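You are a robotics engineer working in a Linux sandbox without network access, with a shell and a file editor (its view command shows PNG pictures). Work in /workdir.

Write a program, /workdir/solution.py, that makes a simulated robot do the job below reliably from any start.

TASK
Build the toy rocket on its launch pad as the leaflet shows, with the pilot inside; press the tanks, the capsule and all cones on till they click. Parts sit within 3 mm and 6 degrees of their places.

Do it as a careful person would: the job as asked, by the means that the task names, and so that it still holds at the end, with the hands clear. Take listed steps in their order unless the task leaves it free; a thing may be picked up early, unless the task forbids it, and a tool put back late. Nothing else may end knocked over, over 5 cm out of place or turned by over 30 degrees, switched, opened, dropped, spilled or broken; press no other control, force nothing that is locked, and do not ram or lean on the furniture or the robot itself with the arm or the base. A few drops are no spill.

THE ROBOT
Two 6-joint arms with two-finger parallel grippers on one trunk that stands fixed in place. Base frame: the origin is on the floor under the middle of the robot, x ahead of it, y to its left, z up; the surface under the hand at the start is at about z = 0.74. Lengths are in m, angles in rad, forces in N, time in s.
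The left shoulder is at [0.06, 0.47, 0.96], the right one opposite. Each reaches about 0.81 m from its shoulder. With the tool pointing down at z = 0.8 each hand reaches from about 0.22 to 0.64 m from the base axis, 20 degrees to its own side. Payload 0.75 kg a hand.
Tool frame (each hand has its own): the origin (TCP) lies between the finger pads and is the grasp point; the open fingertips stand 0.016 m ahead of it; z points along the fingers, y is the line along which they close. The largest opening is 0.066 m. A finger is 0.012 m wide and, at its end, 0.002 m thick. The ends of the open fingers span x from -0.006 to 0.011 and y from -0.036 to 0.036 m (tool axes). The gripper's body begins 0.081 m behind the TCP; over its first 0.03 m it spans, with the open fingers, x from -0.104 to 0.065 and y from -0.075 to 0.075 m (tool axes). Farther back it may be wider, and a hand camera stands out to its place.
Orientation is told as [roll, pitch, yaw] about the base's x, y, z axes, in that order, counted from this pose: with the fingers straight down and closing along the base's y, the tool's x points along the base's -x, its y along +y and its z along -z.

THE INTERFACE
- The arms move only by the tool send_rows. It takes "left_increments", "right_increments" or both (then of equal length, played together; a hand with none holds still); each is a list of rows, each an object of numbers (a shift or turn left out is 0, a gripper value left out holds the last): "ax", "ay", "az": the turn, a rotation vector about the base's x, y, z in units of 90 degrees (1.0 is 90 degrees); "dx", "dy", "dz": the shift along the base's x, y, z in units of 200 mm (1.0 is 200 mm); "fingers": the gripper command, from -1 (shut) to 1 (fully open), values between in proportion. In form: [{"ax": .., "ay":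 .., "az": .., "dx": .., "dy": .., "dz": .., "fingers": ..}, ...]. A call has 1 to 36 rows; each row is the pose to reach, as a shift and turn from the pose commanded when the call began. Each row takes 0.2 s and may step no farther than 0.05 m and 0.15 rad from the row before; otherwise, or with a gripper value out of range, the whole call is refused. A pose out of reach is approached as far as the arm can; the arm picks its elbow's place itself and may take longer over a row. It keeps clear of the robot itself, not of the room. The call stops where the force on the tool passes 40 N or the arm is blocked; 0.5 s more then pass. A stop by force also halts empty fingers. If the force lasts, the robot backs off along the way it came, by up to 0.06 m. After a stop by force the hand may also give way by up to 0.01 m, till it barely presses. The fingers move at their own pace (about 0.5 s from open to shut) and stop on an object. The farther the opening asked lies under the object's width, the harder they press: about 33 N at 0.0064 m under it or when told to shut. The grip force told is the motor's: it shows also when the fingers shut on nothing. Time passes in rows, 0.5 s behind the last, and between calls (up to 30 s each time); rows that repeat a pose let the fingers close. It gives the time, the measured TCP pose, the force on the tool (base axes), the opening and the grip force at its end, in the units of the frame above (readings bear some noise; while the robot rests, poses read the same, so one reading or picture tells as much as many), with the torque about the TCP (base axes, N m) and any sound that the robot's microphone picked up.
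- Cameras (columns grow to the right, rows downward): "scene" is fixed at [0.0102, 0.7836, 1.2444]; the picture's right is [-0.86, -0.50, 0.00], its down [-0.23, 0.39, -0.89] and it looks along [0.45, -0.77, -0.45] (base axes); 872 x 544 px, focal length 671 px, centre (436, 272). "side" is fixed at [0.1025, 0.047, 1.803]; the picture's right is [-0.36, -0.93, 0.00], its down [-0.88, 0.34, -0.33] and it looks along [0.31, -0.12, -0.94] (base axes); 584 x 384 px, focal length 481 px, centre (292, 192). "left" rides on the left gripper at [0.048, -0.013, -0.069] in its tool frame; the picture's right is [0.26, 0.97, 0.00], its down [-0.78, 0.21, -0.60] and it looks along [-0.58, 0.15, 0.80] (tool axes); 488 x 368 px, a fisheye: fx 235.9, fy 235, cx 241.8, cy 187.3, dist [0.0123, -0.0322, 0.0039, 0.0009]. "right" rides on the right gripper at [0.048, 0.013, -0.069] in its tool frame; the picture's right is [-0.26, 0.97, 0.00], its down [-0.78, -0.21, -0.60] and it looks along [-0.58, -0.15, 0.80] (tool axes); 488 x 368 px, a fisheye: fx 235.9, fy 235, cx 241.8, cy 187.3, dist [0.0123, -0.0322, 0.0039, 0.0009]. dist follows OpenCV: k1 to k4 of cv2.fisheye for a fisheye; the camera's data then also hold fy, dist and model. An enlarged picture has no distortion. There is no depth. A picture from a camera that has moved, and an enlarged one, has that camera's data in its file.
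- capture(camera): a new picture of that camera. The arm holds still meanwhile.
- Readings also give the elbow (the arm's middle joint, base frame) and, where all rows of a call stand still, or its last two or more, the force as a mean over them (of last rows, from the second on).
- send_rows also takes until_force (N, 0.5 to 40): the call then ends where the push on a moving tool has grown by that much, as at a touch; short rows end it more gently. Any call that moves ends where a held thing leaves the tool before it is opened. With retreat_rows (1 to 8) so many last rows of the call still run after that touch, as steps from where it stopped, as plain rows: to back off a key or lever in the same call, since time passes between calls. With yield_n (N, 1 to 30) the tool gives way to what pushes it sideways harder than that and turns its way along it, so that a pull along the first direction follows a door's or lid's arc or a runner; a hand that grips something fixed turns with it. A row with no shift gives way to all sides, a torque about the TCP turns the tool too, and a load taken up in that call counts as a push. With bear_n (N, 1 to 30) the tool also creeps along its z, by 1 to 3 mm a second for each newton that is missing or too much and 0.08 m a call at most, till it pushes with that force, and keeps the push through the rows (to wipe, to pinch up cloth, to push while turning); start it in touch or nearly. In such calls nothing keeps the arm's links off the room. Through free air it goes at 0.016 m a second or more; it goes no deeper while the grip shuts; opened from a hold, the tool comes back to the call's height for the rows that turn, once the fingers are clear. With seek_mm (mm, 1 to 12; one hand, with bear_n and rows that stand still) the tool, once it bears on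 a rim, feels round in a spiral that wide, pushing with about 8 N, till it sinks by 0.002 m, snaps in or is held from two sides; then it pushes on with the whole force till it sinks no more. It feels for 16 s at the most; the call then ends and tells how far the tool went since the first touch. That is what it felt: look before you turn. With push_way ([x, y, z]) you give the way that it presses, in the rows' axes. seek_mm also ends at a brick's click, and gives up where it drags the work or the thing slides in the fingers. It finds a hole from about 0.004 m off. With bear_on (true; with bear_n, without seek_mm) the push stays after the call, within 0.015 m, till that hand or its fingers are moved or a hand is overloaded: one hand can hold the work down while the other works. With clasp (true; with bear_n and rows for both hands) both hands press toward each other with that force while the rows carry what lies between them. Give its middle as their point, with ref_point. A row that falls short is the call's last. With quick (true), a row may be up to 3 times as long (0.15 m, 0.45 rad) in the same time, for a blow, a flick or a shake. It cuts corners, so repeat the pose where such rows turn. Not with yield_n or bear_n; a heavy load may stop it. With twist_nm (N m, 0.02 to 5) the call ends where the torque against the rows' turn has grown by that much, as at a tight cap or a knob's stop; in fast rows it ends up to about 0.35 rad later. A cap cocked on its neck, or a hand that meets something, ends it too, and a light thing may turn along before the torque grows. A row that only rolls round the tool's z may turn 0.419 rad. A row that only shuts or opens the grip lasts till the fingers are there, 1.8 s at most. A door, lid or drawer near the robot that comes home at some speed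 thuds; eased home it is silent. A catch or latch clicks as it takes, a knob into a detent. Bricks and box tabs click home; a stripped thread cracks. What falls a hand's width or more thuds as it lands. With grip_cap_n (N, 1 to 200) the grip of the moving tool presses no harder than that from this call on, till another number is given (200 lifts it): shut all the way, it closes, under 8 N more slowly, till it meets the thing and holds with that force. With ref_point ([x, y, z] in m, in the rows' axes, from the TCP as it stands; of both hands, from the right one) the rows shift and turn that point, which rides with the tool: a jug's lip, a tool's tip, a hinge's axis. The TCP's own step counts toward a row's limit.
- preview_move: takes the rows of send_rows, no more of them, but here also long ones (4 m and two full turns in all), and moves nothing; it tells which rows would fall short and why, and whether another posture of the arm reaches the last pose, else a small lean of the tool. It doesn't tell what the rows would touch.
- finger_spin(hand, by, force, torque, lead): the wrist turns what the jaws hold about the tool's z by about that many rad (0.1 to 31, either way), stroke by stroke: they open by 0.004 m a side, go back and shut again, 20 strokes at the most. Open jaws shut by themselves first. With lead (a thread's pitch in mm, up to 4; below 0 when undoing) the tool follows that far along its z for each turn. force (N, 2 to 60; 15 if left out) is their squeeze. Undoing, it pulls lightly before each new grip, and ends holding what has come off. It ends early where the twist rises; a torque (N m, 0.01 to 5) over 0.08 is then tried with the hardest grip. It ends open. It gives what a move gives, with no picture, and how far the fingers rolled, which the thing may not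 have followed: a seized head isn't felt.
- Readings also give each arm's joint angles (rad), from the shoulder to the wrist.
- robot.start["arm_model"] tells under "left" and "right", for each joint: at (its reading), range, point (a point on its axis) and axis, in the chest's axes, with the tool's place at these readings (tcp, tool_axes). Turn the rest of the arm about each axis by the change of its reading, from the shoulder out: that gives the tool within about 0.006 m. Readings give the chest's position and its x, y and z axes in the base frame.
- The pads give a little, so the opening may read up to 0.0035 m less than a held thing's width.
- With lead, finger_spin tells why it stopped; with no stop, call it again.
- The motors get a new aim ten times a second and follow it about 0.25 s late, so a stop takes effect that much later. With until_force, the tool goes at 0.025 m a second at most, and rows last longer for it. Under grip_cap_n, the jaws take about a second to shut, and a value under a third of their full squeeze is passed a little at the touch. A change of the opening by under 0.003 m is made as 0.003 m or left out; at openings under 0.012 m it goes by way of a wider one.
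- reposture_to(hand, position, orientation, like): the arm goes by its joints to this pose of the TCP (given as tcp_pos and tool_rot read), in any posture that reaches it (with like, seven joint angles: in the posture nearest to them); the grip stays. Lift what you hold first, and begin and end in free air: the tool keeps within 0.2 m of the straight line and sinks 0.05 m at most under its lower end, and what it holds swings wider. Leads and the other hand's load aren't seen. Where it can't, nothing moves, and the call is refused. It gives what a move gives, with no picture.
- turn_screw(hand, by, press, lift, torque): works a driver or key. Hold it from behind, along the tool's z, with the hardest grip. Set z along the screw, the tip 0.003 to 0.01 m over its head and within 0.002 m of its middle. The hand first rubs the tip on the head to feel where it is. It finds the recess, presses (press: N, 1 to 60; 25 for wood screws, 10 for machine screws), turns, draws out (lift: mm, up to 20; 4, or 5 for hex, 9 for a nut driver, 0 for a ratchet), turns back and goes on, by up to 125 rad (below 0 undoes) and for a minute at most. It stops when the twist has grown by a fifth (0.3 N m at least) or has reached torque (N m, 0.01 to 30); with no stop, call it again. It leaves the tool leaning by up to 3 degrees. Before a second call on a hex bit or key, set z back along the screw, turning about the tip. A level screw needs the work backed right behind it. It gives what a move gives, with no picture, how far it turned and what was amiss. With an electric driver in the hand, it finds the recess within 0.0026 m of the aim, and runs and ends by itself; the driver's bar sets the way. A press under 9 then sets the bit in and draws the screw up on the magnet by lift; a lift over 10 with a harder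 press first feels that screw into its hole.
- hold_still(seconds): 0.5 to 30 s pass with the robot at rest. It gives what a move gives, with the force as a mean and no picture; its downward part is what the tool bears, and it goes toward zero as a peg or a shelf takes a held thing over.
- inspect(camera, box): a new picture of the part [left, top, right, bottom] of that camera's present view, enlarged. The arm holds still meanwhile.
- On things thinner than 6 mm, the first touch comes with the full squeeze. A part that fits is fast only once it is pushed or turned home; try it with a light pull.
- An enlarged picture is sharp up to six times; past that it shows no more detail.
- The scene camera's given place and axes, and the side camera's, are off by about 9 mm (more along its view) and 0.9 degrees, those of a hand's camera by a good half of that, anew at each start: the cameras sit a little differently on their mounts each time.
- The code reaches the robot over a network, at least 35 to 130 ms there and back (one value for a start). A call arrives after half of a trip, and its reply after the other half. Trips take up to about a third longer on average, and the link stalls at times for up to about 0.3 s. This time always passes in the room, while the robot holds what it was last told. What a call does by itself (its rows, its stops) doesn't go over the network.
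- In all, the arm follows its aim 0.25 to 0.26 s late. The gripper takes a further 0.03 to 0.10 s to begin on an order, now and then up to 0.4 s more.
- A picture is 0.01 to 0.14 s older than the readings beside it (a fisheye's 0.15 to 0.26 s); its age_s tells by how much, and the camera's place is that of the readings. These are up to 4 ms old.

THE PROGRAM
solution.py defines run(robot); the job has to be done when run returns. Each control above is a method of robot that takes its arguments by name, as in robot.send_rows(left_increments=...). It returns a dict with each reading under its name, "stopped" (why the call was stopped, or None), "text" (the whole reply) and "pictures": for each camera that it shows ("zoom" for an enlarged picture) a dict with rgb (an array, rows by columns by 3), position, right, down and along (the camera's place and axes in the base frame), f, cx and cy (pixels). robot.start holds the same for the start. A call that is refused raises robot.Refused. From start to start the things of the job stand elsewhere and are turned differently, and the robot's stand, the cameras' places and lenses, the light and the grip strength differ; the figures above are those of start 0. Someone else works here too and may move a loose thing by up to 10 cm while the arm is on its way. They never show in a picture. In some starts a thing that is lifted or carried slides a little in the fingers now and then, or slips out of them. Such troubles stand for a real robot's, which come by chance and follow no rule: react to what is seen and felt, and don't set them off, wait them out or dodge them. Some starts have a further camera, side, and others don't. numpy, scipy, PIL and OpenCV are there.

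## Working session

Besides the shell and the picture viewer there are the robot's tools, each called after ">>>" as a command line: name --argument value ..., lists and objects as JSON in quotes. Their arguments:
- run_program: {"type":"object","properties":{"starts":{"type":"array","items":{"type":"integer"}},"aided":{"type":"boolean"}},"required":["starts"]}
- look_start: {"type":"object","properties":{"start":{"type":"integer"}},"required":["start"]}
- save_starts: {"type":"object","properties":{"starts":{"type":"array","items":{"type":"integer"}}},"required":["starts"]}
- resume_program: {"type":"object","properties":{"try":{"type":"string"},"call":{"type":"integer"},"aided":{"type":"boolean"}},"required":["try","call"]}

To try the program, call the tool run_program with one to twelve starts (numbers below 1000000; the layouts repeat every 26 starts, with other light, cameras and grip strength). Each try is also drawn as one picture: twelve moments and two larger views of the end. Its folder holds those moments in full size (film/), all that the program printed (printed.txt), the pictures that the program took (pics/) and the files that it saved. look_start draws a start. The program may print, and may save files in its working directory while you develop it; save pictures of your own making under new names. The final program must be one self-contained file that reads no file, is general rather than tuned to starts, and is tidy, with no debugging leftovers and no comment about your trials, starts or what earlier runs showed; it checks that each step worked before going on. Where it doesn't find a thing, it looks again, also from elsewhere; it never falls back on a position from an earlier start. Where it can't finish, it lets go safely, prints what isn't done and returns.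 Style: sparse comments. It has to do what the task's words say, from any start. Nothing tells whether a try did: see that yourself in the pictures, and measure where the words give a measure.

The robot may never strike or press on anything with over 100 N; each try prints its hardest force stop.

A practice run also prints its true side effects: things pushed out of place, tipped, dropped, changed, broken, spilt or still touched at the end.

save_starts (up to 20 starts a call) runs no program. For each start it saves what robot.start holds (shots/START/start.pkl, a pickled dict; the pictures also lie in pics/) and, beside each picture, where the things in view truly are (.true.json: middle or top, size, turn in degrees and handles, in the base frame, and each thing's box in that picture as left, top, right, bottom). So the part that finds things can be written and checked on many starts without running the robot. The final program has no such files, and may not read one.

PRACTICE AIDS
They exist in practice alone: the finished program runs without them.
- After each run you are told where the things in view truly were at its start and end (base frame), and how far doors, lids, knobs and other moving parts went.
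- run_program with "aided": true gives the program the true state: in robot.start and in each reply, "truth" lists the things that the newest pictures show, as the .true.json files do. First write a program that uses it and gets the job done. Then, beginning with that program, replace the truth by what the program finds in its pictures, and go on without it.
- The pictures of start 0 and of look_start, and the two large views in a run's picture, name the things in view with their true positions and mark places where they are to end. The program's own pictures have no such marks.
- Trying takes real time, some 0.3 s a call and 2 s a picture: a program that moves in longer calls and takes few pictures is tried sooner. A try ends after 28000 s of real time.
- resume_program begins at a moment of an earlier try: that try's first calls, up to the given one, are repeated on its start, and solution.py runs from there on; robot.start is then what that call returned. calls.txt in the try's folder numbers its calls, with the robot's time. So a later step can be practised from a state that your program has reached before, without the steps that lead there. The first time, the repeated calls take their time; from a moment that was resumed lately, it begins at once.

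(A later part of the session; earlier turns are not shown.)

>>> run_program --starts '[2,1,4,6,8,9,13,15,19,21]'

```text
start 2: the program ran to its end; ended at 1267 s after 677 calls; force stops 0; side effects: none; picture: runs/033_start2/film.png
truly, at the start (base frame, m): launch pad middle [0.54, -0.008, 0.768], turned -70.0 degrees; engine bell middle [0.437, 0.408, 0.754], turned 126.0 degrees; tail section middle [0.468, 0.265, 0.773], turned -90.0 degrees; rocket fin middle [0.454, -0.244, 0.777], turned -88.0 degrees; rocket fin middle [0.459, -0.364, 0.777], turned -88.0 degrees; rocket fin middle [0.506, -0.242, 0.777], turned -88.0 degrees; rocket fin middle [0.511, -0.362, 0.777], turned -88.0 degrees; side booster middle [0.633, -0.198, 0.805], turned -88.0 degrees; side booster middle [0.641, -0.398, 0.805], turned -88.0 degrees; booster yoke middle [0.595, -0.299, 0.763], turned -88.0 degrees; toy pilot middle [0.634, 0.309, 0.762], turned -90.0 degrees; fuel tank middle [0.468, 0.177, 0.774], turned -90.0 degrees; booster cone middle [0.409, -0.424, 0.758], turned -64.0 degrees; booster cone middle [0.547, -0.444, 0.759], turned 85.0 degrees; oxygen tank middle [0.539, 0.395, 0.767], turned 77.0 degrees; adapter cone middle [0.576, 0.292, 0.761], turned -52.0 degrees
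truly, at the end (base frame, m): launch pad middle [0.424, -0.028, 0.768], turned 143.0 degrees; engine bell middle [0.424, -0.028, 0.766], turned 168.0 degrees; tail section middle [0.424, -0.029, 0.803], turned 143.0 degrees; rocket fin middle [0.386, -0.035, 0.788], turned -172.0 degrees; rocket fin middle [0.418, 0.009, 0.788], turned 98.0 degrees; rocket fin middle [0.429, -0.067, 0.788], turned -82.0 degrees; side booster middle [0.391, -0.004, 0.815], turned -122.0 degrees; side booster middle [0.457, -0.053, 0.815], turned -93.0 degrees; booster yoke middle [0.424, -0.029, 0.863], turned -36.0 degrees; toy pilot middle [0.495, 0.203, 0.754], turned 172.0 degrees; fuel tank middle [0.424, -0.029, 0.848], turned -154.0 degrees; booster cone middle [0.391, -0.004, 0.881], turned -83.0 degrees; booster cone middle [0.457, -0.053, 0.881], turned -117.0 degrees; oxygen tank middle [0.424, -0.029, 0.887], turned 88.0 degrees; adapter cone middle [0.424, -0.029, 0.913], turned -131.0 degrees; crew capsule middle [0.424, -0.029, 0.935], turned -64.0 degrees
15 built; 12 troubles; 240, in sight
    raise Trouble(f"the {part.kind.name} is not where it was")
vis.Trouble: the pilot is not where it was

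start 1: the program ran to its end; ended at 1435 s after 583 calls; force stops 1, the hardest at 45 N; side effects: none; picture: runs/033_start1/film.png
truly, at the start (base frame, m): launch pad middle [0.605, 0.034, 0.768], turned -82.0 degrees; engine bell middle [0.655, 0.422, 0.756], turned -158.0 degrees; tail section middle [0.46, 0.292, 0.773], turned -82.0 degrees; rocket fin middle [0.466, -0.18, 0.777], turned -95.0 degrees; rocket fin middle [0.455, -0.3, 0.777], turned -95.0 degrees; rocket fin middle [0.517, -0.185, 0.777], turned -95.0 degrees; rocket fin middle [0.507, -0.304, 0.777], turned -95.0 degrees; side booster middle [0.648, -0.157, 0.805], turned -95.0 degrees; side booster middle [0.631, -0.357, 0.805], turned -95.0 degrees; booster yoke middle [0.598, -0.253, 0.763], turned -95.0 degrees; toy pilot middle [0.559, 0.366, 0.762], turned 41.0 degrees; fuel tank middle [0.472, 0.205, 0.774], turned -82.0 degrees; booster cone middle [0.582, -0.152, 0.761], turned -95.0 degrees; booster cone middle [0.463, -0.411, 0.755], turned -149.0 degrees; oxygen tank middle [0.537, 0.43, 0.767], turned 41.0 degrees; adapter cone middle [0.543, 0.303, 0.761], turned -82.0 degrees
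truly, at the end (base frame, m): launch pad middle [0.414, -0.025, 0.768], turned -37.0 degrees; engine bell middle [0.415, -0.026, 0.766], turned -176.0 degrees; tail section middle [0.414, -0.025, 0.803], turned -40.0 degrees; rocket fin middle [0.452, -0.022, 0.788], turned 5.0 degrees; rocket fin middle [0.418, -0.063, 0.788], turned -85.0 degrees; rocket fin middle [0.411, 0.013, 0.788], turned 95.0 degrees; rocket fin middle [0.376, -0.029, 0.788], turned -175.0 degrees; side booster middle [0.382, 0.0, 0.815], turned -136.0 degrees; side booster middle [0.522, -0.493, 0.753], turned -33.0 degrees; booster yoke middle [0.6, -0.253, 0.763], turned -95.0 degrees; toy pilot middle [0.559, 0.366, 0.762], turned 41.0 degrees; fuel tank middle [0.414, -0.025, 0.848], turned -78.0 degrees; booster cone middle [0.584, -0.152, 0.761], turned -95.0 degrees; booster cone middle [0.463, -0.411, 0.755], turned -149.0 degrees; oxygen tank middle [0.537, 0.43, 0.767], turned 41.0 degrees; adapter cone middle [0.543, 0.303, 0.761], turned -82.0 degrees
8 built; 11 troubles; 0, in sight
    raise Trouble(f"the {part.kind.name} is not where it was")
vis.Trouble: the booster is not where it was

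start 4: the program ran to its end; ended at 1024 s after 517 calls; force stops 0; side effects: none; picture: runs/033_start4/film.png
truly, at the start (base frame, m): launch pad middle [0.478, 0.012, 0.768], turned -79.0 degrees; engine bell middle [0.367, 0.378, 0.756], turned -96.0 degrees; tail section middle [0.359, 0.29, 0.773], turned -96.0 degrees; rocket fin middle [0.363, -0.244, 0.777], turned -88.0 degrees; rocket fin middle [0.368, -0.364, 0.777], turned -88.0 degrees; rocket fin middle [0.415, -0.242, 0.777], turned -88.0 degrees; rocket fin middle [0.42, -0.362, 0.777], turned -88.0 degrees; side booster middle [0.541, -0.198, 0.805], turned -88.0 degrees; side booster middle [0.549, -0.398, 0.805], turned -88.0 degrees; booster yoke middle [0.503, -0.3, 0.763], turned -88.0 degrees; toy pilot middle [0.542, 0.259, 0.762], turned -174.0 degrees; fuel tank middle [0.35, 0.202, 0.774], turned -96.0 degrees; booster cone middle [0.314, -0.318, 0.758], turned 13.0 degrees; booster cone middle [0.437, -0.436, 0.761], turned 74.0 degrees; oxygen tank middle [0.486, 0.363, 0.767], turned 161.0 degrees; adapter cone middle [0.442, 0.282, 0.761], turned -96.0 degrees
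truly, at the end (base frame, m): launch pad middle [0.368, -0.01, 0.768], turned 147.0 degrees; engine bell middle [0.368, -0.009, 0.766], turned 113.0 degrees; tail section middle [0.368, -0.01, 0.803], turned 147.0 degrees; rocket fin middle [0.36, 0.027, 0.788], turned 102.0 degrees; rocket fin middle [0.331, -0.018, 0.788], turned -168.0 degrees; rocket fin middle [0.376, -0.047, 0.788], turned -78.0 degrees; rocket fin middle [0.405, -0.002, 0.788], turned 12.0 degrees; side booster middle [0.403, -0.032, 0.815], turned -14.0 degrees; side booster middle [0.334, 0.012, 0.815], turned 80.0 degrees; booster yoke middle [0.368, -0.01, 0.863], turned -32.0 degrees; toy pilot middle [0.542, 0.259, 0.762], turned -174.0 degrees; fuel tank middle [0.368, -0.01, 0.848], turned -24.0 degrees; booster cone middle [0.317, -0.318, 0.758], turned 11.0 degrees; booster cone middle [0.494, -0.145, 0.751], turned -113.0 degrees; oxygen tank middle [0.487, 0.363, 0.767], turned 161.0 degrees; adapter cone middle [0.443, 0.282, 0.761], turned -96.0 degrees
10 built; 10 troubles;  240, in sight
    raise Trouble(f"the {part.kind.name} is not where it was")
vis.Trouble: the cone is not where it was

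start 6: the program ran to its end; ended at 939 s after 389 calls; force stops 0; side effects: rocket booster1 on the floor; picture: runs/033_start6/film.png
truly, at the start (base frame, m): launch pad middle [0.556, 0.002, 0.768], turned -111.0 degrees; engine bell middle [0.6, 0.367, 0.756], turned 103.0 degrees; tail section middle [0.399, 0.321, 0.773], turned 170.0 degrees; rocket fin middle [0.406, -0.25, 0.777], turned -88.0 degrees; rocket fin middle [0.411, -0.37, 0.777], turned -88.0 degrees; rocket fin middle [0.458, -0.248, 0.777], turned -88.0 degrees; rocket fin middle [0.463, -0.368, 0.777], turned -88.0 degrees; side booster middle [0.584, -0.204, 0.805], turned -88.0 degrees; side booster middle [0.593, -0.404, 0.805], turned -88.0 degrees; booster yoke middle [0.546, -0.306, 0.763], turned -88.0 degrees; toy pilot middle [0.58, 0.286, 0.762], turned 129.0 degrees; fuel tank middle [0.418, 0.177, 0.774], turned -90.0 degrees; booster cone middle [0.518, -0.207, 0.761], turned -88.0 degrees; booster cone middle [0.502, -0.44, 0.761], turned -159.0 degrees; oxygen tank middle [0.462, 0.413, 0.765], turned 70.0 degrees; adapter cone middle [0.518, 0.32, 0.761], turned -74.0 degrees
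truly, at the end (base frame, m): launch pad middle [0.373, -0.028, 0.768], turned 152.0 degrees; engine bell middle [0.373, -0.028, 0.766], turned -120.0 degrees; tail section middle [0.372, -0.028, 0.803], turned 62.0 degrees; rocket fin middle [0.362, 0.009, 0.788], turned 107.0 degrees; rocket fin middle [0.409, -0.017, 0.788], turned 17.0 degrees; rocket fin middle [0.336, -0.039, 0.788], turned -163.0 degrees; rocket fin middle [0.383, -0.065, 0.788], turned -73.0 degrees; side booster middle [0.409, -0.048, 0.815], turned -55.0 degrees; side booster middle [0.207, -0.521, 0.013], turned -125.0 degrees; booster yoke middle [0.55, -0.306, 0.763], turned -87.0 degrees; toy pilot middle [0.58, 0.286, 0.762], turned 129.0 degrees; fuel tank middle [0.372, -0.028, 0.848], turned -58.0 degrees; booster cone middle [0.521, -0.207, 0.761], turned -87.0 degrees; booster cone middle [0.506, -0.44, 0.761], turned -158.0 degrees; oxygen tank middle [0.462, 0.413, 0.765], turned 70.0 degrees; adapter cone middle [0.518, 0.32, 0.761], turned -74.0 degrees
8 built; 7 troubles; 0, in sight
    raise Trouble(f"the {part.kind.name} is not where it was")
vis.Trouble: the booster is not where it was

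start 8: the program ran to its end; ended at 1360 s after 696 calls; force stops 0; side effects: rocket pilot on the floor; picture: runs/033_start8/film.png
truly, at the start (base frame, m): launch pad middle [0.524, 0.008, 0.768], turned -94.0 degrees; engine bell middle [0.472, 0.45, 0.756], turned 12.0 degrees; tail section middle [0.464, 0.32, 0.773], turned -98.0 degrees; rocket fin middle [0.464, -0.184, 0.777], turned -90.0 degrees; rocket fin middle [0.464, -0.304, 0.777], turned -90.0 degrees; rocket fin middle [0.516, -0.184, 0.777], turned -90.0 degrees; rocket fin middle [0.516, -0.304, 0.777], turned -90.0 degrees; side booster middle [0.644, -0.146, 0.805], turned -90.0 degrees; side booster middle [0.644, -0.346, 0.805], turned -90.0 degrees; booster yoke middle [0.602, -0.246, 0.763], turned -90.0 degrees; toy pilot middle [0.6, 0.21, 0.762], turned 176.0 degrees; fuel tank middle [0.453, 0.233, 0.774], turned -98.0 degrees; booster cone middle [0.408, -0.243, 0.758], turned -154.0 degrees; booster cone middle [0.43, -0.325, 0.761], turned 80.0 degrees; oxygen tank middle [0.613, 0.403, 0.767], turned 4.0 degrees; adapter cone middle [0.548, 0.309, 0.761], turned -98.0 degrees
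truly, at the end (base frame, m): launch pad middle [0.426, -0.005, 0.768], turned -38.0 degrees; engine bell middle [0.426, -0.006, 0.766], turned -65.0 degrees; tail section middle [0.426, -0.006, 0.803], turned -38.0 degrees; rocket fin middle [0.464, -0.001, 0.788], turned 7.0 degrees; rocket fin middle [0.431, -0.043, 0.788], turned -83.0 degrees; rocket fin middle [0.422, 0.032, 0.788], turned 97.0 degrees; rocket fin middle [0.388, -0.01, 0.788], turned -173.0 degrees; side booster middle [0.458, -0.03, 0.815], turned -38.0 degrees; side booster middle [0.394, 0.021, 0.815], turned -57.0 degrees; booster yoke middle [0.426, -0.005, 0.863], turned -38.0 degrees; toy pilot middle [0.188, 0.212, 0.008], turned 39.0 degrees; fuel tank middle [0.426, -0.006, 0.848], turned -168.0 degrees; booster cone middle [0.458, -0.03, 0.881], turned 166.0 degrees; booster cone middle [0.394, 0.021, 0.881], turned -3.0 degrees; oxygen tank middle [0.426, -0.006, 0.887], turned -24.0 degrees; adapter cone middle [0.426, -0.006, 0.913], turned -166.0 degrees
15 built; 9 troubles; Trouble(f"the {self.side} arm {reply['stopped'] or 'does not get there'}")
vis.Trouble: the left arm does not get there

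start 9: the program ran to its end; ended at 469 s after 277 calls; force stops 0; side effects: rocket booster1 is still touched; picture: runs/033_start9/film.png
truly, at the start (base frame, m): launch pad middle [0.545, -0.036, 0.768], turned -103.0 degrees; engine bell middle [0.61, 0.412, 0.754], turned 67.0 degrees; tail section middle [0.434, 0.235, 0.773], turned -78.0 degrees; rocket fin middle [0.432, -0.256, 0.777], turned -85.0 degrees; rocket fin middle [0.442, -0.376, 0.777], turned -85.0 degrees; rocket fin middle [0.484, -0.252, 0.777], turned -85.0 degrees; rocket fin middle [0.494, -0.372, 0.777], turned -85.0 degrees; side booster middle [0.609, -0.203, 0.805], turned -85.0 degrees; side booster middle [0.625, -0.403, 0.805], turned -85.0 degrees; booster yoke middle [0.575, -0.307, 0.763], turned -85.0 degrees; toy pilot middle [0.615, 0.307, 0.762], turned -84.0 degrees; fuel tank middle [0.452, 0.149, 0.774], turned -78.0 degrees; booster cone middle [0.543, -0.209, 0.761], turned -85.0 degrees; booster cone middle [0.548, -0.393, 0.761], turned 162.0 degrees; oxygen tank middle [0.363, 0.301, 0.766], turned -80.0 degrees; adapter cone middle [0.516, 0.253, 0.761], turned -78.0 degrees
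truly, at the end (base frame, m): launch pad middle [0.375, -0.032, 0.768], turned 145.0 degrees; engine bell middle [0.375, -0.032, 0.766], turned 141.0 degrees; tail section middle [0.375, -0.032, 0.803], turned 145.0 degrees; rocket fin middle [0.412, -0.025, 0.788], turned 10.0 degrees; rocket fin middle [0.381, -0.069, 0.788], turned -80.0 degrees; rocket fin middle [0.368, 0.006, 0.788], turned 100.0 degrees; rocket fin middle [0.337, -0.038, 0.788], turned -170.0 degrees; side booster middle [0.611, -0.203, 0.805], turned -85.0 degrees; side booster middle [0.363, -0.198, 0.959], turned -92.0 degrees; booster yoke middle [0.578, -0.306, 0.763], turned -85.0 degrees; toy pilot middle [0.615, 0.307, 0.762], turned -84.0 degrees; fuel tank middle [0.375, -0.032, 0.848], turned -66.0 degrees; booster cone middle [0.545, -0.209, 0.761], turned -85.0 degrees; booster cone middle [0.552, -0.393, 0.761], turned 163.0 degrees; oxygen tank middle [0.363, 0.301, 0.766], turned -80.0 degrees; adapter cone middle [0.516, 0.253, 0.761], turned -78.0 degrees
7 built; 6 troubles; rouble(f"the {self.side} arm {reply['stopped'] or 'does not get there'}")
vis.Trouble: the right arm does not get there

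start 13: the program ran to its end; ended at 1006 s after 578 calls; force stops 0; side effects: none; picture: runs/033_start13/film.png
truly, at the start (base frame, m): launch pad middle [0.46, -0.025, 0.768], turned -82.0 degrees; engine bell middle [0.377, 0.404, 0.754], turned 134.0 degrees; tail section middle [0.368, 0.255, 0.773], turned -100.0 degrees; rocket fin middle [0.381, -0.218, 0.777], turned -96.0 degrees; rocket fin middle [0.369, -0.338, 0.777], turned -96.0 degrees; rocket fin middle [0.433, -0.224, 0.777], turned -96.0 degrees; rocket fin middle [0.42, -0.343, 0.777], turned -96.0 degrees; side booster middle [0.564, -0.199, 0.805], turned -96.0 degrees; side booster middle [0.543, -0.398, 0.805], turned -96.0 degrees; booster yoke middle [0.512, -0.294, 0.763], turned -96.0 degrees; toy pilot middle [0.508, 0.265, 0.762], turned 39.0 degrees; fuel tank middle [0.353, 0.169, 0.774], turned -100.0 degrees; booster cone middle [0.369, -0.399, 0.761], turned -117.0 degrees; booster cone middle [0.31, -0.411, 0.758], turned -22.0 degrees; oxygen tank middle [0.499, 0.363, 0.767], turned 38.0 degrees; adapter cone middle [0.546, 0.143, 0.761], turned 165.0 degrees
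truly, at the end (base frame, m): launch pad middle [0.372, -0.017, 0.768], turned 149.0 degrees; engine bell middle [0.372, -0.017, 0.766], turned 153.0 degrees; tail section middle [0.372, -0.017, 0.803], turned -31.0 degrees; rocket fin middle [0.381, -0.054, 0.788], turned -76.0 degrees; rocket fin middle [0.335, -0.027, 0.788], turned -166.0 degrees; rocket fin middle [0.363, 0.019, 0.788], turned 104.0 degrees; rocket fin middle [0.409, -0.008, 0.788], turned 14.0 degrees; side booster middle [0.408, -0.038, 0.815], turned -25.0 degrees; side booster middle [0.337, 0.004, 0.815], turned -97.0 degrees; booster yoke middle [0.372, -0.017, 0.863], turned -31.0 degrees; toy pilot middle [0.372, -0.018, 0.948], turned 52.0 degrees; fuel tank middle [0.372, -0.017, 0.848], turned -175.0 degrees; booster cone middle [0.408, -0.038, 0.881], turned 154.0 degrees; booster cone middle [0.337, 0.004, 0.881], turned 171.0 degrees; oxygen tank middle [0.372, -0.017, 0.887], turned -49.0 degrees; adapter cone middle [0.372, -0.017, 0.913], turned 135.0 degrees
17 built; 4 troubles; ALL DONE

start 15: the program ran to its end; ended at 1125 s after 572 calls; force stops 0; side effects: none; picture: runs/033_start15/film.png
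truly, at the start (base frame, m): launch pad middle [0.463, -0.09, 0.768], turned -88.0 degrees; engine bell middle [0.316, 0.332, 0.756], turned -39.0 degrees; tail section middle [0.357, 0.21, 0.773], turned -82.0 degrees; rocket fin middle [0.362, -0.253, 0.777], turned -90.0 degrees; rocket fin middle [0.362, -0.373, 0.777], turned -90.0 degrees; rocket fin middle [0.414, -0.253, 0.777], turned -90.0 degrees; rocket fin middle [0.414, -0.373, 0.777], turned -90.0 degrees; side booster middle [0.542, -0.215, 0.805], turned -90.0 degrees; side booster middle [0.542, -0.415, 0.805], turned -90.0 degrees; booster yoke middle [0.5, -0.315, 0.763], turned -90.0 degrees; toy pilot middle [0.561, 0.135, 0.762], turned -90.0 degrees; fuel tank middle [0.369, 0.123, 0.774], turned -82.0 degrees; booster cone middle [0.422, -0.444, 0.761], turned 109.0 degrees; booster cone middle [0.323, -0.42, 0.761], turned 97.0 degrees; oxygen tank middle [0.502, 0.33, 0.767], turned -155.0 degrees; adapter cone middle [0.475, 0.213, 0.761], turned -71.0 degrees
truly, at the end (base frame, m): launch pad middle [0.372, -0.048, 0.768], turned -36.0 degrees; engine bell middle [0.371, -0.048, 0.766], turned -121.0 degrees; tail section middle [0.372, -0.048, 0.803], turned -36.0 degrees; rocket fin middle [0.334, -0.054, 0.788], turned -171.0 degrees; rocket fin middle [0.409, -0.041, 0.788], turned 9.0 degrees; rocket fin middle [0.378, -0.085, 0.788], turned -81.0 degrees; rocket fin middle [0.366, -0.01, 0.788], turned 99.0 degrees; side booster middle [0.339, -0.024, 0.815], turned -5.0 degrees; side booster middle [0.405, -0.072, 0.815], turned 25.0 degrees; booster yoke middle [0.372, -0.048, 0.863], turned -36.0 degrees; toy pilot middle [0.562, 0.136, 0.762], turned -90.0 degrees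; fuel tank middle [0.372, -0.048, 0.848], turned -135.0 degrees; booster cone middle [0.498, -0.136, 0.751], turned -94.0 degrees; booster cone middle [0.339, -0.024, 0.881], turned 107.0 degrees; oxygen tank middle [0.504, 0.332, 0.767], turned -155.0 degrees; adapter cone middle [0.478, 0.214, 0.761], turned -72.0 degrees
11 built; 11 troubles;  240, in sight
    raise Trouble(f"the {part.kind.name} is not where it was")
vis.Trouble: the cone is not where it was

start 19: the program ran to its end; ended at 671 s after 363 calls; force stops 0; side effects: rocket booster1 is still touched; picture: runs/033_start19/film.png
truly, at the start (base frame, m): launch pad middle [0.574, -0.033, 0.768], turned -90.0 degrees; engine bell middle [0.374, 0.369, 0.756], turned -32.0 degrees; tail section middle [0.411, 0.266, 0.773], turned -91.0 degrees; rocket fin middle [0.412, -0.253, 0.777], turned -90.0 degrees; rocket fin middle [0.412, -0.373, 0.777], turned -90.0 degrees; rocket fin middle [0.464, -0.253, 0.777], turned -90.0 degrees; rocket fin middle [0.464, -0.373, 0.777], turned -90.0 degrees; side booster middle [0.592, -0.215, 0.805], turned -90.0 degrees; side booster middle [0.592, -0.415, 0.805], turned -90.0 degrees; booster yoke middle [0.55, -0.315, 0.763], turned -90.0 degrees; toy pilot middle [0.548, 0.171, 0.762], turned 168.0 degrees; fuel tank middle [0.408, 0.178, 0.774], turned -91.0 degrees; booster cone middle [0.353, -0.298, 0.755], turned 7.0 degrees; booster cone middle [0.643, -0.419, 0.758], turned -105.0 degrees; oxygen tank middle [0.542, 0.402, 0.766], turned -169.0 degrees; adapter cone middle [0.495, 0.264, 0.761], turned -91.0 degrees
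truly, at the end (base frame, m): launch pad middle [0.358, -0.03, 0.768], turned 141.0 degrees; engine bell middle [0.359, -0.029, 0.766], turned -155.0 degrees; tail section middle [0.358, -0.03, 0.803], turned 142.0 degrees; rocket fin middle [0.353, 0.008, 0.788], turned 97.0 degrees; rocket fin middle [0.364, -0.068, 0.788], turned -83.0 degrees; rocket fin middle [0.32, -0.035, 0.788], turned -173.0 degrees; rocket fin middle [0.396, -0.025, 0.788], turned 7.0 degrees; side booster middle [0.598, -0.216, 0.805], turned -91.0 degrees; side booster middle [0.385, -0.256, 0.95], turned -71.0 degrees; booster yoke middle [0.554, -0.315, 0.763], turned -90.0 degrees; toy pilot middle [0.549, 0.171, 0.762], turned 169.0 degrees; fuel tank middle [0.358, -0.03, 0.848], turned -53.0 degrees; booster cone middle [0.353, -0.298, 0.755], turned 7.0 degrees; booster cone middle [0.647, -0.419, 0.758], turned -102.0 degrees; oxygen tank middle [0.543, 0.402, 0.766], turned -169.0 degrees; adapter cone middle [0.495, 0.264, 0.761], turned -91.0 degrees
7 built; 8 troubles; rouble(f"the {self.side} arm {reply['stopped'] or 'does not get there'}")
vis.Trouble: the right arm does not get there

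start 21: the program ran to its end; ended at 1401 s after 577 calls; force stops 1, the hardest at 49 N; side effects: rocket booster1 on the floor; picture: runs/033_start21/film.png
truly, at the start (base frame, m): launch pad middle [0.446, -0.074, 0.768], turned -98.0 degrees; engine bell middle [0.338, 0.334, 0.755], turned 87.0 degrees; tail section middle [0.368, 0.243, 0.773], turned 159.0 degrees; rocket fin middle [0.38, -0.285, 0.777], turned -95.0 degrees; rocket fin middle [0.369, -0.404, 0.777], turned -95.0 degrees; rocket fin middle [0.432, -0.289, 0.777], turned -95.0 degrees; rocket fin middle [0.421, -0.409, 0.777], turned -95.0 degrees; side booster middle [0.563, -0.263, 0.805], turned -95.0 degrees; side booster middle [0.544, -0.462, 0.805], turned -95.0 degrees; booster yoke middle [0.512, -0.359, 0.763], turned -95.0 degrees; toy pilot middle [0.546, 0.19, 0.762], turned -42.0 degrees; fuel tank middle [0.365, 0.117, 0.774], turned -95.0 degrees; booster cone middle [0.411, -0.466, 0.761], turned -9.0 degrees; booster cone middle [0.309, -0.352, 0.755], turned -100.0 degrees; oxygen tank middle [0.548, 0.291, 0.767], turned 18.0 degrees; adapter cone middle [0.46, 0.239, 0.761], turned 100.0 degrees
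truly, at the end (base frame, m): launch pad middle [0.351, -0.025, 0.768], turned -25.0 degrees; engine bell middle [0.351, -0.025, 0.766], turned -65.0 degrees; tail section middle [0.351, -0.026, 0.803], turned 64.0 degrees; rocket fin middle [0.363, -0.062, 0.788], turned -71.0 degrees; rocket fin middle [0.315, -0.038, 0.788], turned -161.0 degrees; rocket fin middle [0.338, 0.011, 0.788], turned 109.0 degrees; rocket fin middle [0.387, -0.013, 0.788], turned 19.0 degrees; side booster middle [0.314, -0.008, 0.815], turned -101.0 degrees; side booster middle [0.058, -0.54, 0.013], turned -129.0 degrees; booster yoke middle [0.514, -0.364, 0.763], turned -93.0 degrees; toy pilot middle [0.546, 0.19, 0.762], turned -42.0 degrees; fuel tank middle [0.351, -0.026, 0.848], turned 158.0 degrees; booster cone middle [0.417, -0.474, 0.761], turned -7.0 degrees; booster cone middle [0.309, -0.352, 0.755], turned -100.0 degrees; oxygen tank middle [0.548, 0.291, 0.767], turned 18.0 degrees; adapter cone middle [0.46, 0.239, 0.761], turned 100.0 degrees
8 built; 14 troubles; /src/h_job.py", line 216, in known
    raise Trouble(f"no {kind.name} is in sight")
vis.Trouble: no booster is in sight
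```

```bash
cd /workdir; cat > dev/sum.sh <<'EOF'
#!/bin/bash
for d in "$@"; do echo "## $d"; grep -E "^drops|DROPPED|spare|meeting|Trouble:|stopped|out of reach|fallen|^==" runs/$d/log.txt | awk '/^==/{last=$2" "$4; next} {if(last!="")print "  @"last; last=""; print}' | sed -E 's/array//g; s/\[\[.*//; s/ +/ /g' | cut -c1-${W:-170} | uniq | head -${N:-22}; done
EOF
chmod +x dev/sum.sh; dev/sum.sh 033_start9 033_start19 033_start13 033_start4 033_start2
```

```text
## 033_start9
drops 
 @fuel 254
 [262 send_rows] right hand out of reach, approached as far as the arm can: row 15 (row 15: joint 5 at its end (1 is at the shoulder); short by 0.02 m and 0.07 rad)
Trouble: the right arm does not get there.
 [265 send_rows] right hand out of reach, approached as far as the arm can: row 1 (row 1: joint 5 at its end (1 is at the shoulder); short by 0.015 m and 0.017 rad)
Trouble: the right arm does not get there.
 [268 send_rows] right hand out of reach, approached as far as the arm can: row 1 (row 1: joint 5 at its end (1 is at the shoulder); short by 0.02 m and 0.017 rad)
Trouble: the right arm does not get there.
 [271 send_rows] right hand out of reach, approached as far as the arm can: row 1 (row 1: joint 5 at its end (1 is at the shoulder); short by 0.008 m and 0.0 rad)
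Trouble: the right arm does not get there.
 [274 send_rows] right hand out of reach, approached as far as the arm can: row 1 (row 1: joint 5 at its end (1 is at the shoulder); short by 0.01 m and 0.0 rad)
Trouble: the right arm does not get there.
 [277 send_rows] right hand out of reach, approached as far as the arm can: row 1 (row 1: joint 5 at its end (1 is at the shoulder); short by 0.015 m and 0.0 rad)
Trouble: the right arm does not get there.
 raise Trouble(f"the {self.side} arm {reply['stopped'] or 'does not get there'}")
vis.Trouble: the right arm does not get there
## 033_start19
drops 
 @bell 75
DROPPED ['tail', 'here', 0.3] [0.415 0.2642 0.747 ] [0.4179 0.2559 0.8376]
Trouble: dropped on purpose.
 @tail 119
DROPPED ['fin', 'flat', 0.5] [ 0.4692 -0.2331 0.7468] [ 0.4835 -0.1527 0.812 ]
Trouble: dropped on purpose.
 fallen [(0.27, ([ 0.488, -0.186, 0.776]), 0), (0.23, ([ 0.46 , -0.179, 0.776]), 0), (0.21, ([ 0.512, -0.185, 0.776]), 0), (0.26, ([ 0.476, -0.165, 0.776]), 0), (0.74, ([
 @fin 243
 spare 8.2 0.023 usual 203.2 
 meeting [0.3521 0.0441 0.8661] 43 clash [0.9951970757000324] [ 48. 41. 105. 137. 67. 113.] [-62. 24. 85. 13. 62. 128.]
 @fuel 340
 [348 send_rows] right hand out of reach, approached as far as the arm can: row 13 (row 13: joint 5 at its end (1 is at the shoulder); short by 0.017 m and 0.07 rad)
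Trouble: the right arm does not get there.
 [351 send_rows] right hand out of reach, approached as far as the arm can: row 1 (row 1: joint 5 at its end (1 is at the shoulder); short by 0.004 m and 0.0 rad)
Trouble: the right arm does not get there.
 [354 send_rows] right hand out of reach, approached as far as the arm can: row 1 (row 1: joint 5 at its end (1 is at the shoulder); short by 0.009 m and 0.0 rad)
Trouble: the right arm does not get there.
 [357 send_rows] right hand out of reach, approached as far as the arm can: row 1 (row 1: joint 5 at its end (1 is at the shoulder); short by 0.01 m and 0.0 rad)
Trouble: the right arm does not get there.
 [360 send_rows] right hand out of reach, approached as far as the arm can: row 1 (row 1: joint 5 at its end (1 is at the shoulder); short by 0.013 m and 0.0 rad)
Trouble: the right arm does not get there.
## 033_start13
drops 
 @pad 45
 [56 send_rows] stopped in row 5 (left hand): the held thing left the tool; the commanded pose is now the measured one
Trouble: the left arm stopped in row 5 (left hand): the held thing left the tool; the commanded pose is now the measured one.
 @bell 99
DROPPED ['tail', 'here', 0.3] [0.3634 0.2589 0.7468] [0.3676 0.266 0.8329]
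Trouble: dropped on purpose.
 @fuel 289
 [299 send_rows] right hand out of reach, approached as far as the arm can: row 14 (row 14: joint 5 at its end (1 is at the shoulder); short by 0.01 m and 0.035 rad)
Trouble: the right arm does not get there.
 @cone 428
DROPPED ['oxygen', 'here', 0.3] [0.4952 0.3684 0.7464] [0.4947 0.366 0.834 ]
Trouble: dropped on purpose.
## 033_start4
drops 
 @bell 71
DROPPED ['tail', 'here', 0.3] [0.3699 0.2883 0.7454] [0.3754 0.2818 0.8376]
Trouble: dropped on purpose.
 @fin 270
DROPPED ['fuel', 'here', 0.3] [0.3616 0.2028 0.7451] [0.3554 0.1997 0.8337]
Trouble: dropped on purpose.
 @fuel 316
DROPPED ['booster', 'flat', 0.4] [ 0.5643 -0.4011 0.7446] [ 0.4622 -0.2548 0.8193]
Trouble: dropped on purpose.
 fallen [(0.4, ([ 0.267, -0.609, 0.804]), 0), (0.32, ([ 0.237, -0.582, 0.804]), 0), (0.47, ([ 0.657, -0.252, 0.804]), 0), (0.21, ([ 0.216, -0.558, 0.804]), 0), (0.41, ([ 
 @booster 364
 spare 1.5 0.026000000000000002 usual 137.4 
 meeting [ 0.3132 -0.0129 0.8917] 31 clash [0.0] [ 42. 36. 83. 73. 74. -88.] [-43. 14. 94. -47. 61. 83.]
 @booster 404
DROPPED ['yoke', 'here', 0.3] [ 0.5173 -0.3034 0.7595] [ 0.5167 -0.3045 0.8419]
Trouble: dropped on purpose.
 @yoke 449
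DROPPED ['cone', 'flat', 0.4] [ 0.4513 -0.4375 0.7452] [ 0.4151 -0.1691 0.8219]
Trouble: dropped on purpose.
Trouble: the cone is not where it was.
 self.take(self.use(arm), part, spare or kind, spare_plan if spare else lambda: plan(part)[1])
## 033_start2
drops 
 @bell 86
DROPPED ['tail', 'here', 0.3] [0.4653 0.2689 0.7478] [0.4654 0.2634 0.8341]
Trouble: dropped on purpose.
 @tail 133
DROPPED ['fin', 'flat', 0.5] [ 0.5109 -0.2123 0.7428] [ 0.4276 -0.3264 0.819 ]
Trouble: dropped on purpose.
 fallen [(0.52, ([ 0.386, -0.334, 0.776]), 0), (0.33, ([ 0.365, -0.319, 0.776]), 0), (0.26, ([ 0.405, -0.367, 0.776]), 0), (0.26, ([ 0.409, -0.331, 0.776]), 0), (0.75, ([
 @fin 278
 spare 51.6 0.004 usual 0.1 
 @yoke 403
DROPPED ['cone', 'flat', 0.4] [ 0.4218 -0.4183 0.7442] [ 0.4042 -0.3713 0.8298]
Trouble: dropped on purpose.
Trouble: the cone is not where it was.
 fallen [(0.6, ([ 0.399, -0.375, 0.76 ]), 0), (0.22, ([ 0.42 , -0.378, 0.76 ]), 0), (0.73, ([ 0.399, -0.373, 0.746]), 106), (0.73, ([ 0.399, -0.373, 0.746]), 106), (0.51,
 @cone 486
 spare 21.6 0.026000000000000002 usual 132.4 
 meeting [0.3328 0.0395 1.0593] 24 clash [0.0] [ 72. 46. 88. -149. 102. -65.] [-53. 2. 95. -22. 42. 39.]
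 @capsule 606
DROPPED ['pilot', 'flat', 0.5] [0.6324 0.3146 0.7461] [0.4969 0.2275 0.8165]
Trouble: dropped on purpose.
Trouble: the pilot is not where it was.
```

```bash
cd /workdir; ls; wc -l src/*.py; ls runs | tail -15; diff -rq src dev/src_031
```

```text
__pycache__
build.py
dev
last.sh
mont.py
ov.py
pics
runs
shots
solution.py
src
start0
t_reach.py
t_top.py
truth.py
v
  109 src/a_geom.py
  188 src/b_shapes.py
   82 src/c_models.py
  232 src/d_vision.py
  301 src/e_arm.py
  204 src/f_search.py
  200 src/g_plan.py
  665 src/h_job.py
 1981 total
032_start11
032_start17
032_start2
032_start44
032_start7
033_start1
033_start13
033_start15
033_start19
033_start2
033_start21
033_start4
033_start6
033_start8
033_start9
Files src/a_geom.py and dev/src_031/a_geom.py differ
Files src/e_arm.py and dev/src_031/e_arm.py differ
Files src/f_search.py and dev/src_031/f_search.py differ
Files src/g_plan.py and dev/src_031/g_plan.py differ
Files src/h_job.py and dev/src_031/h_job.py differ
```

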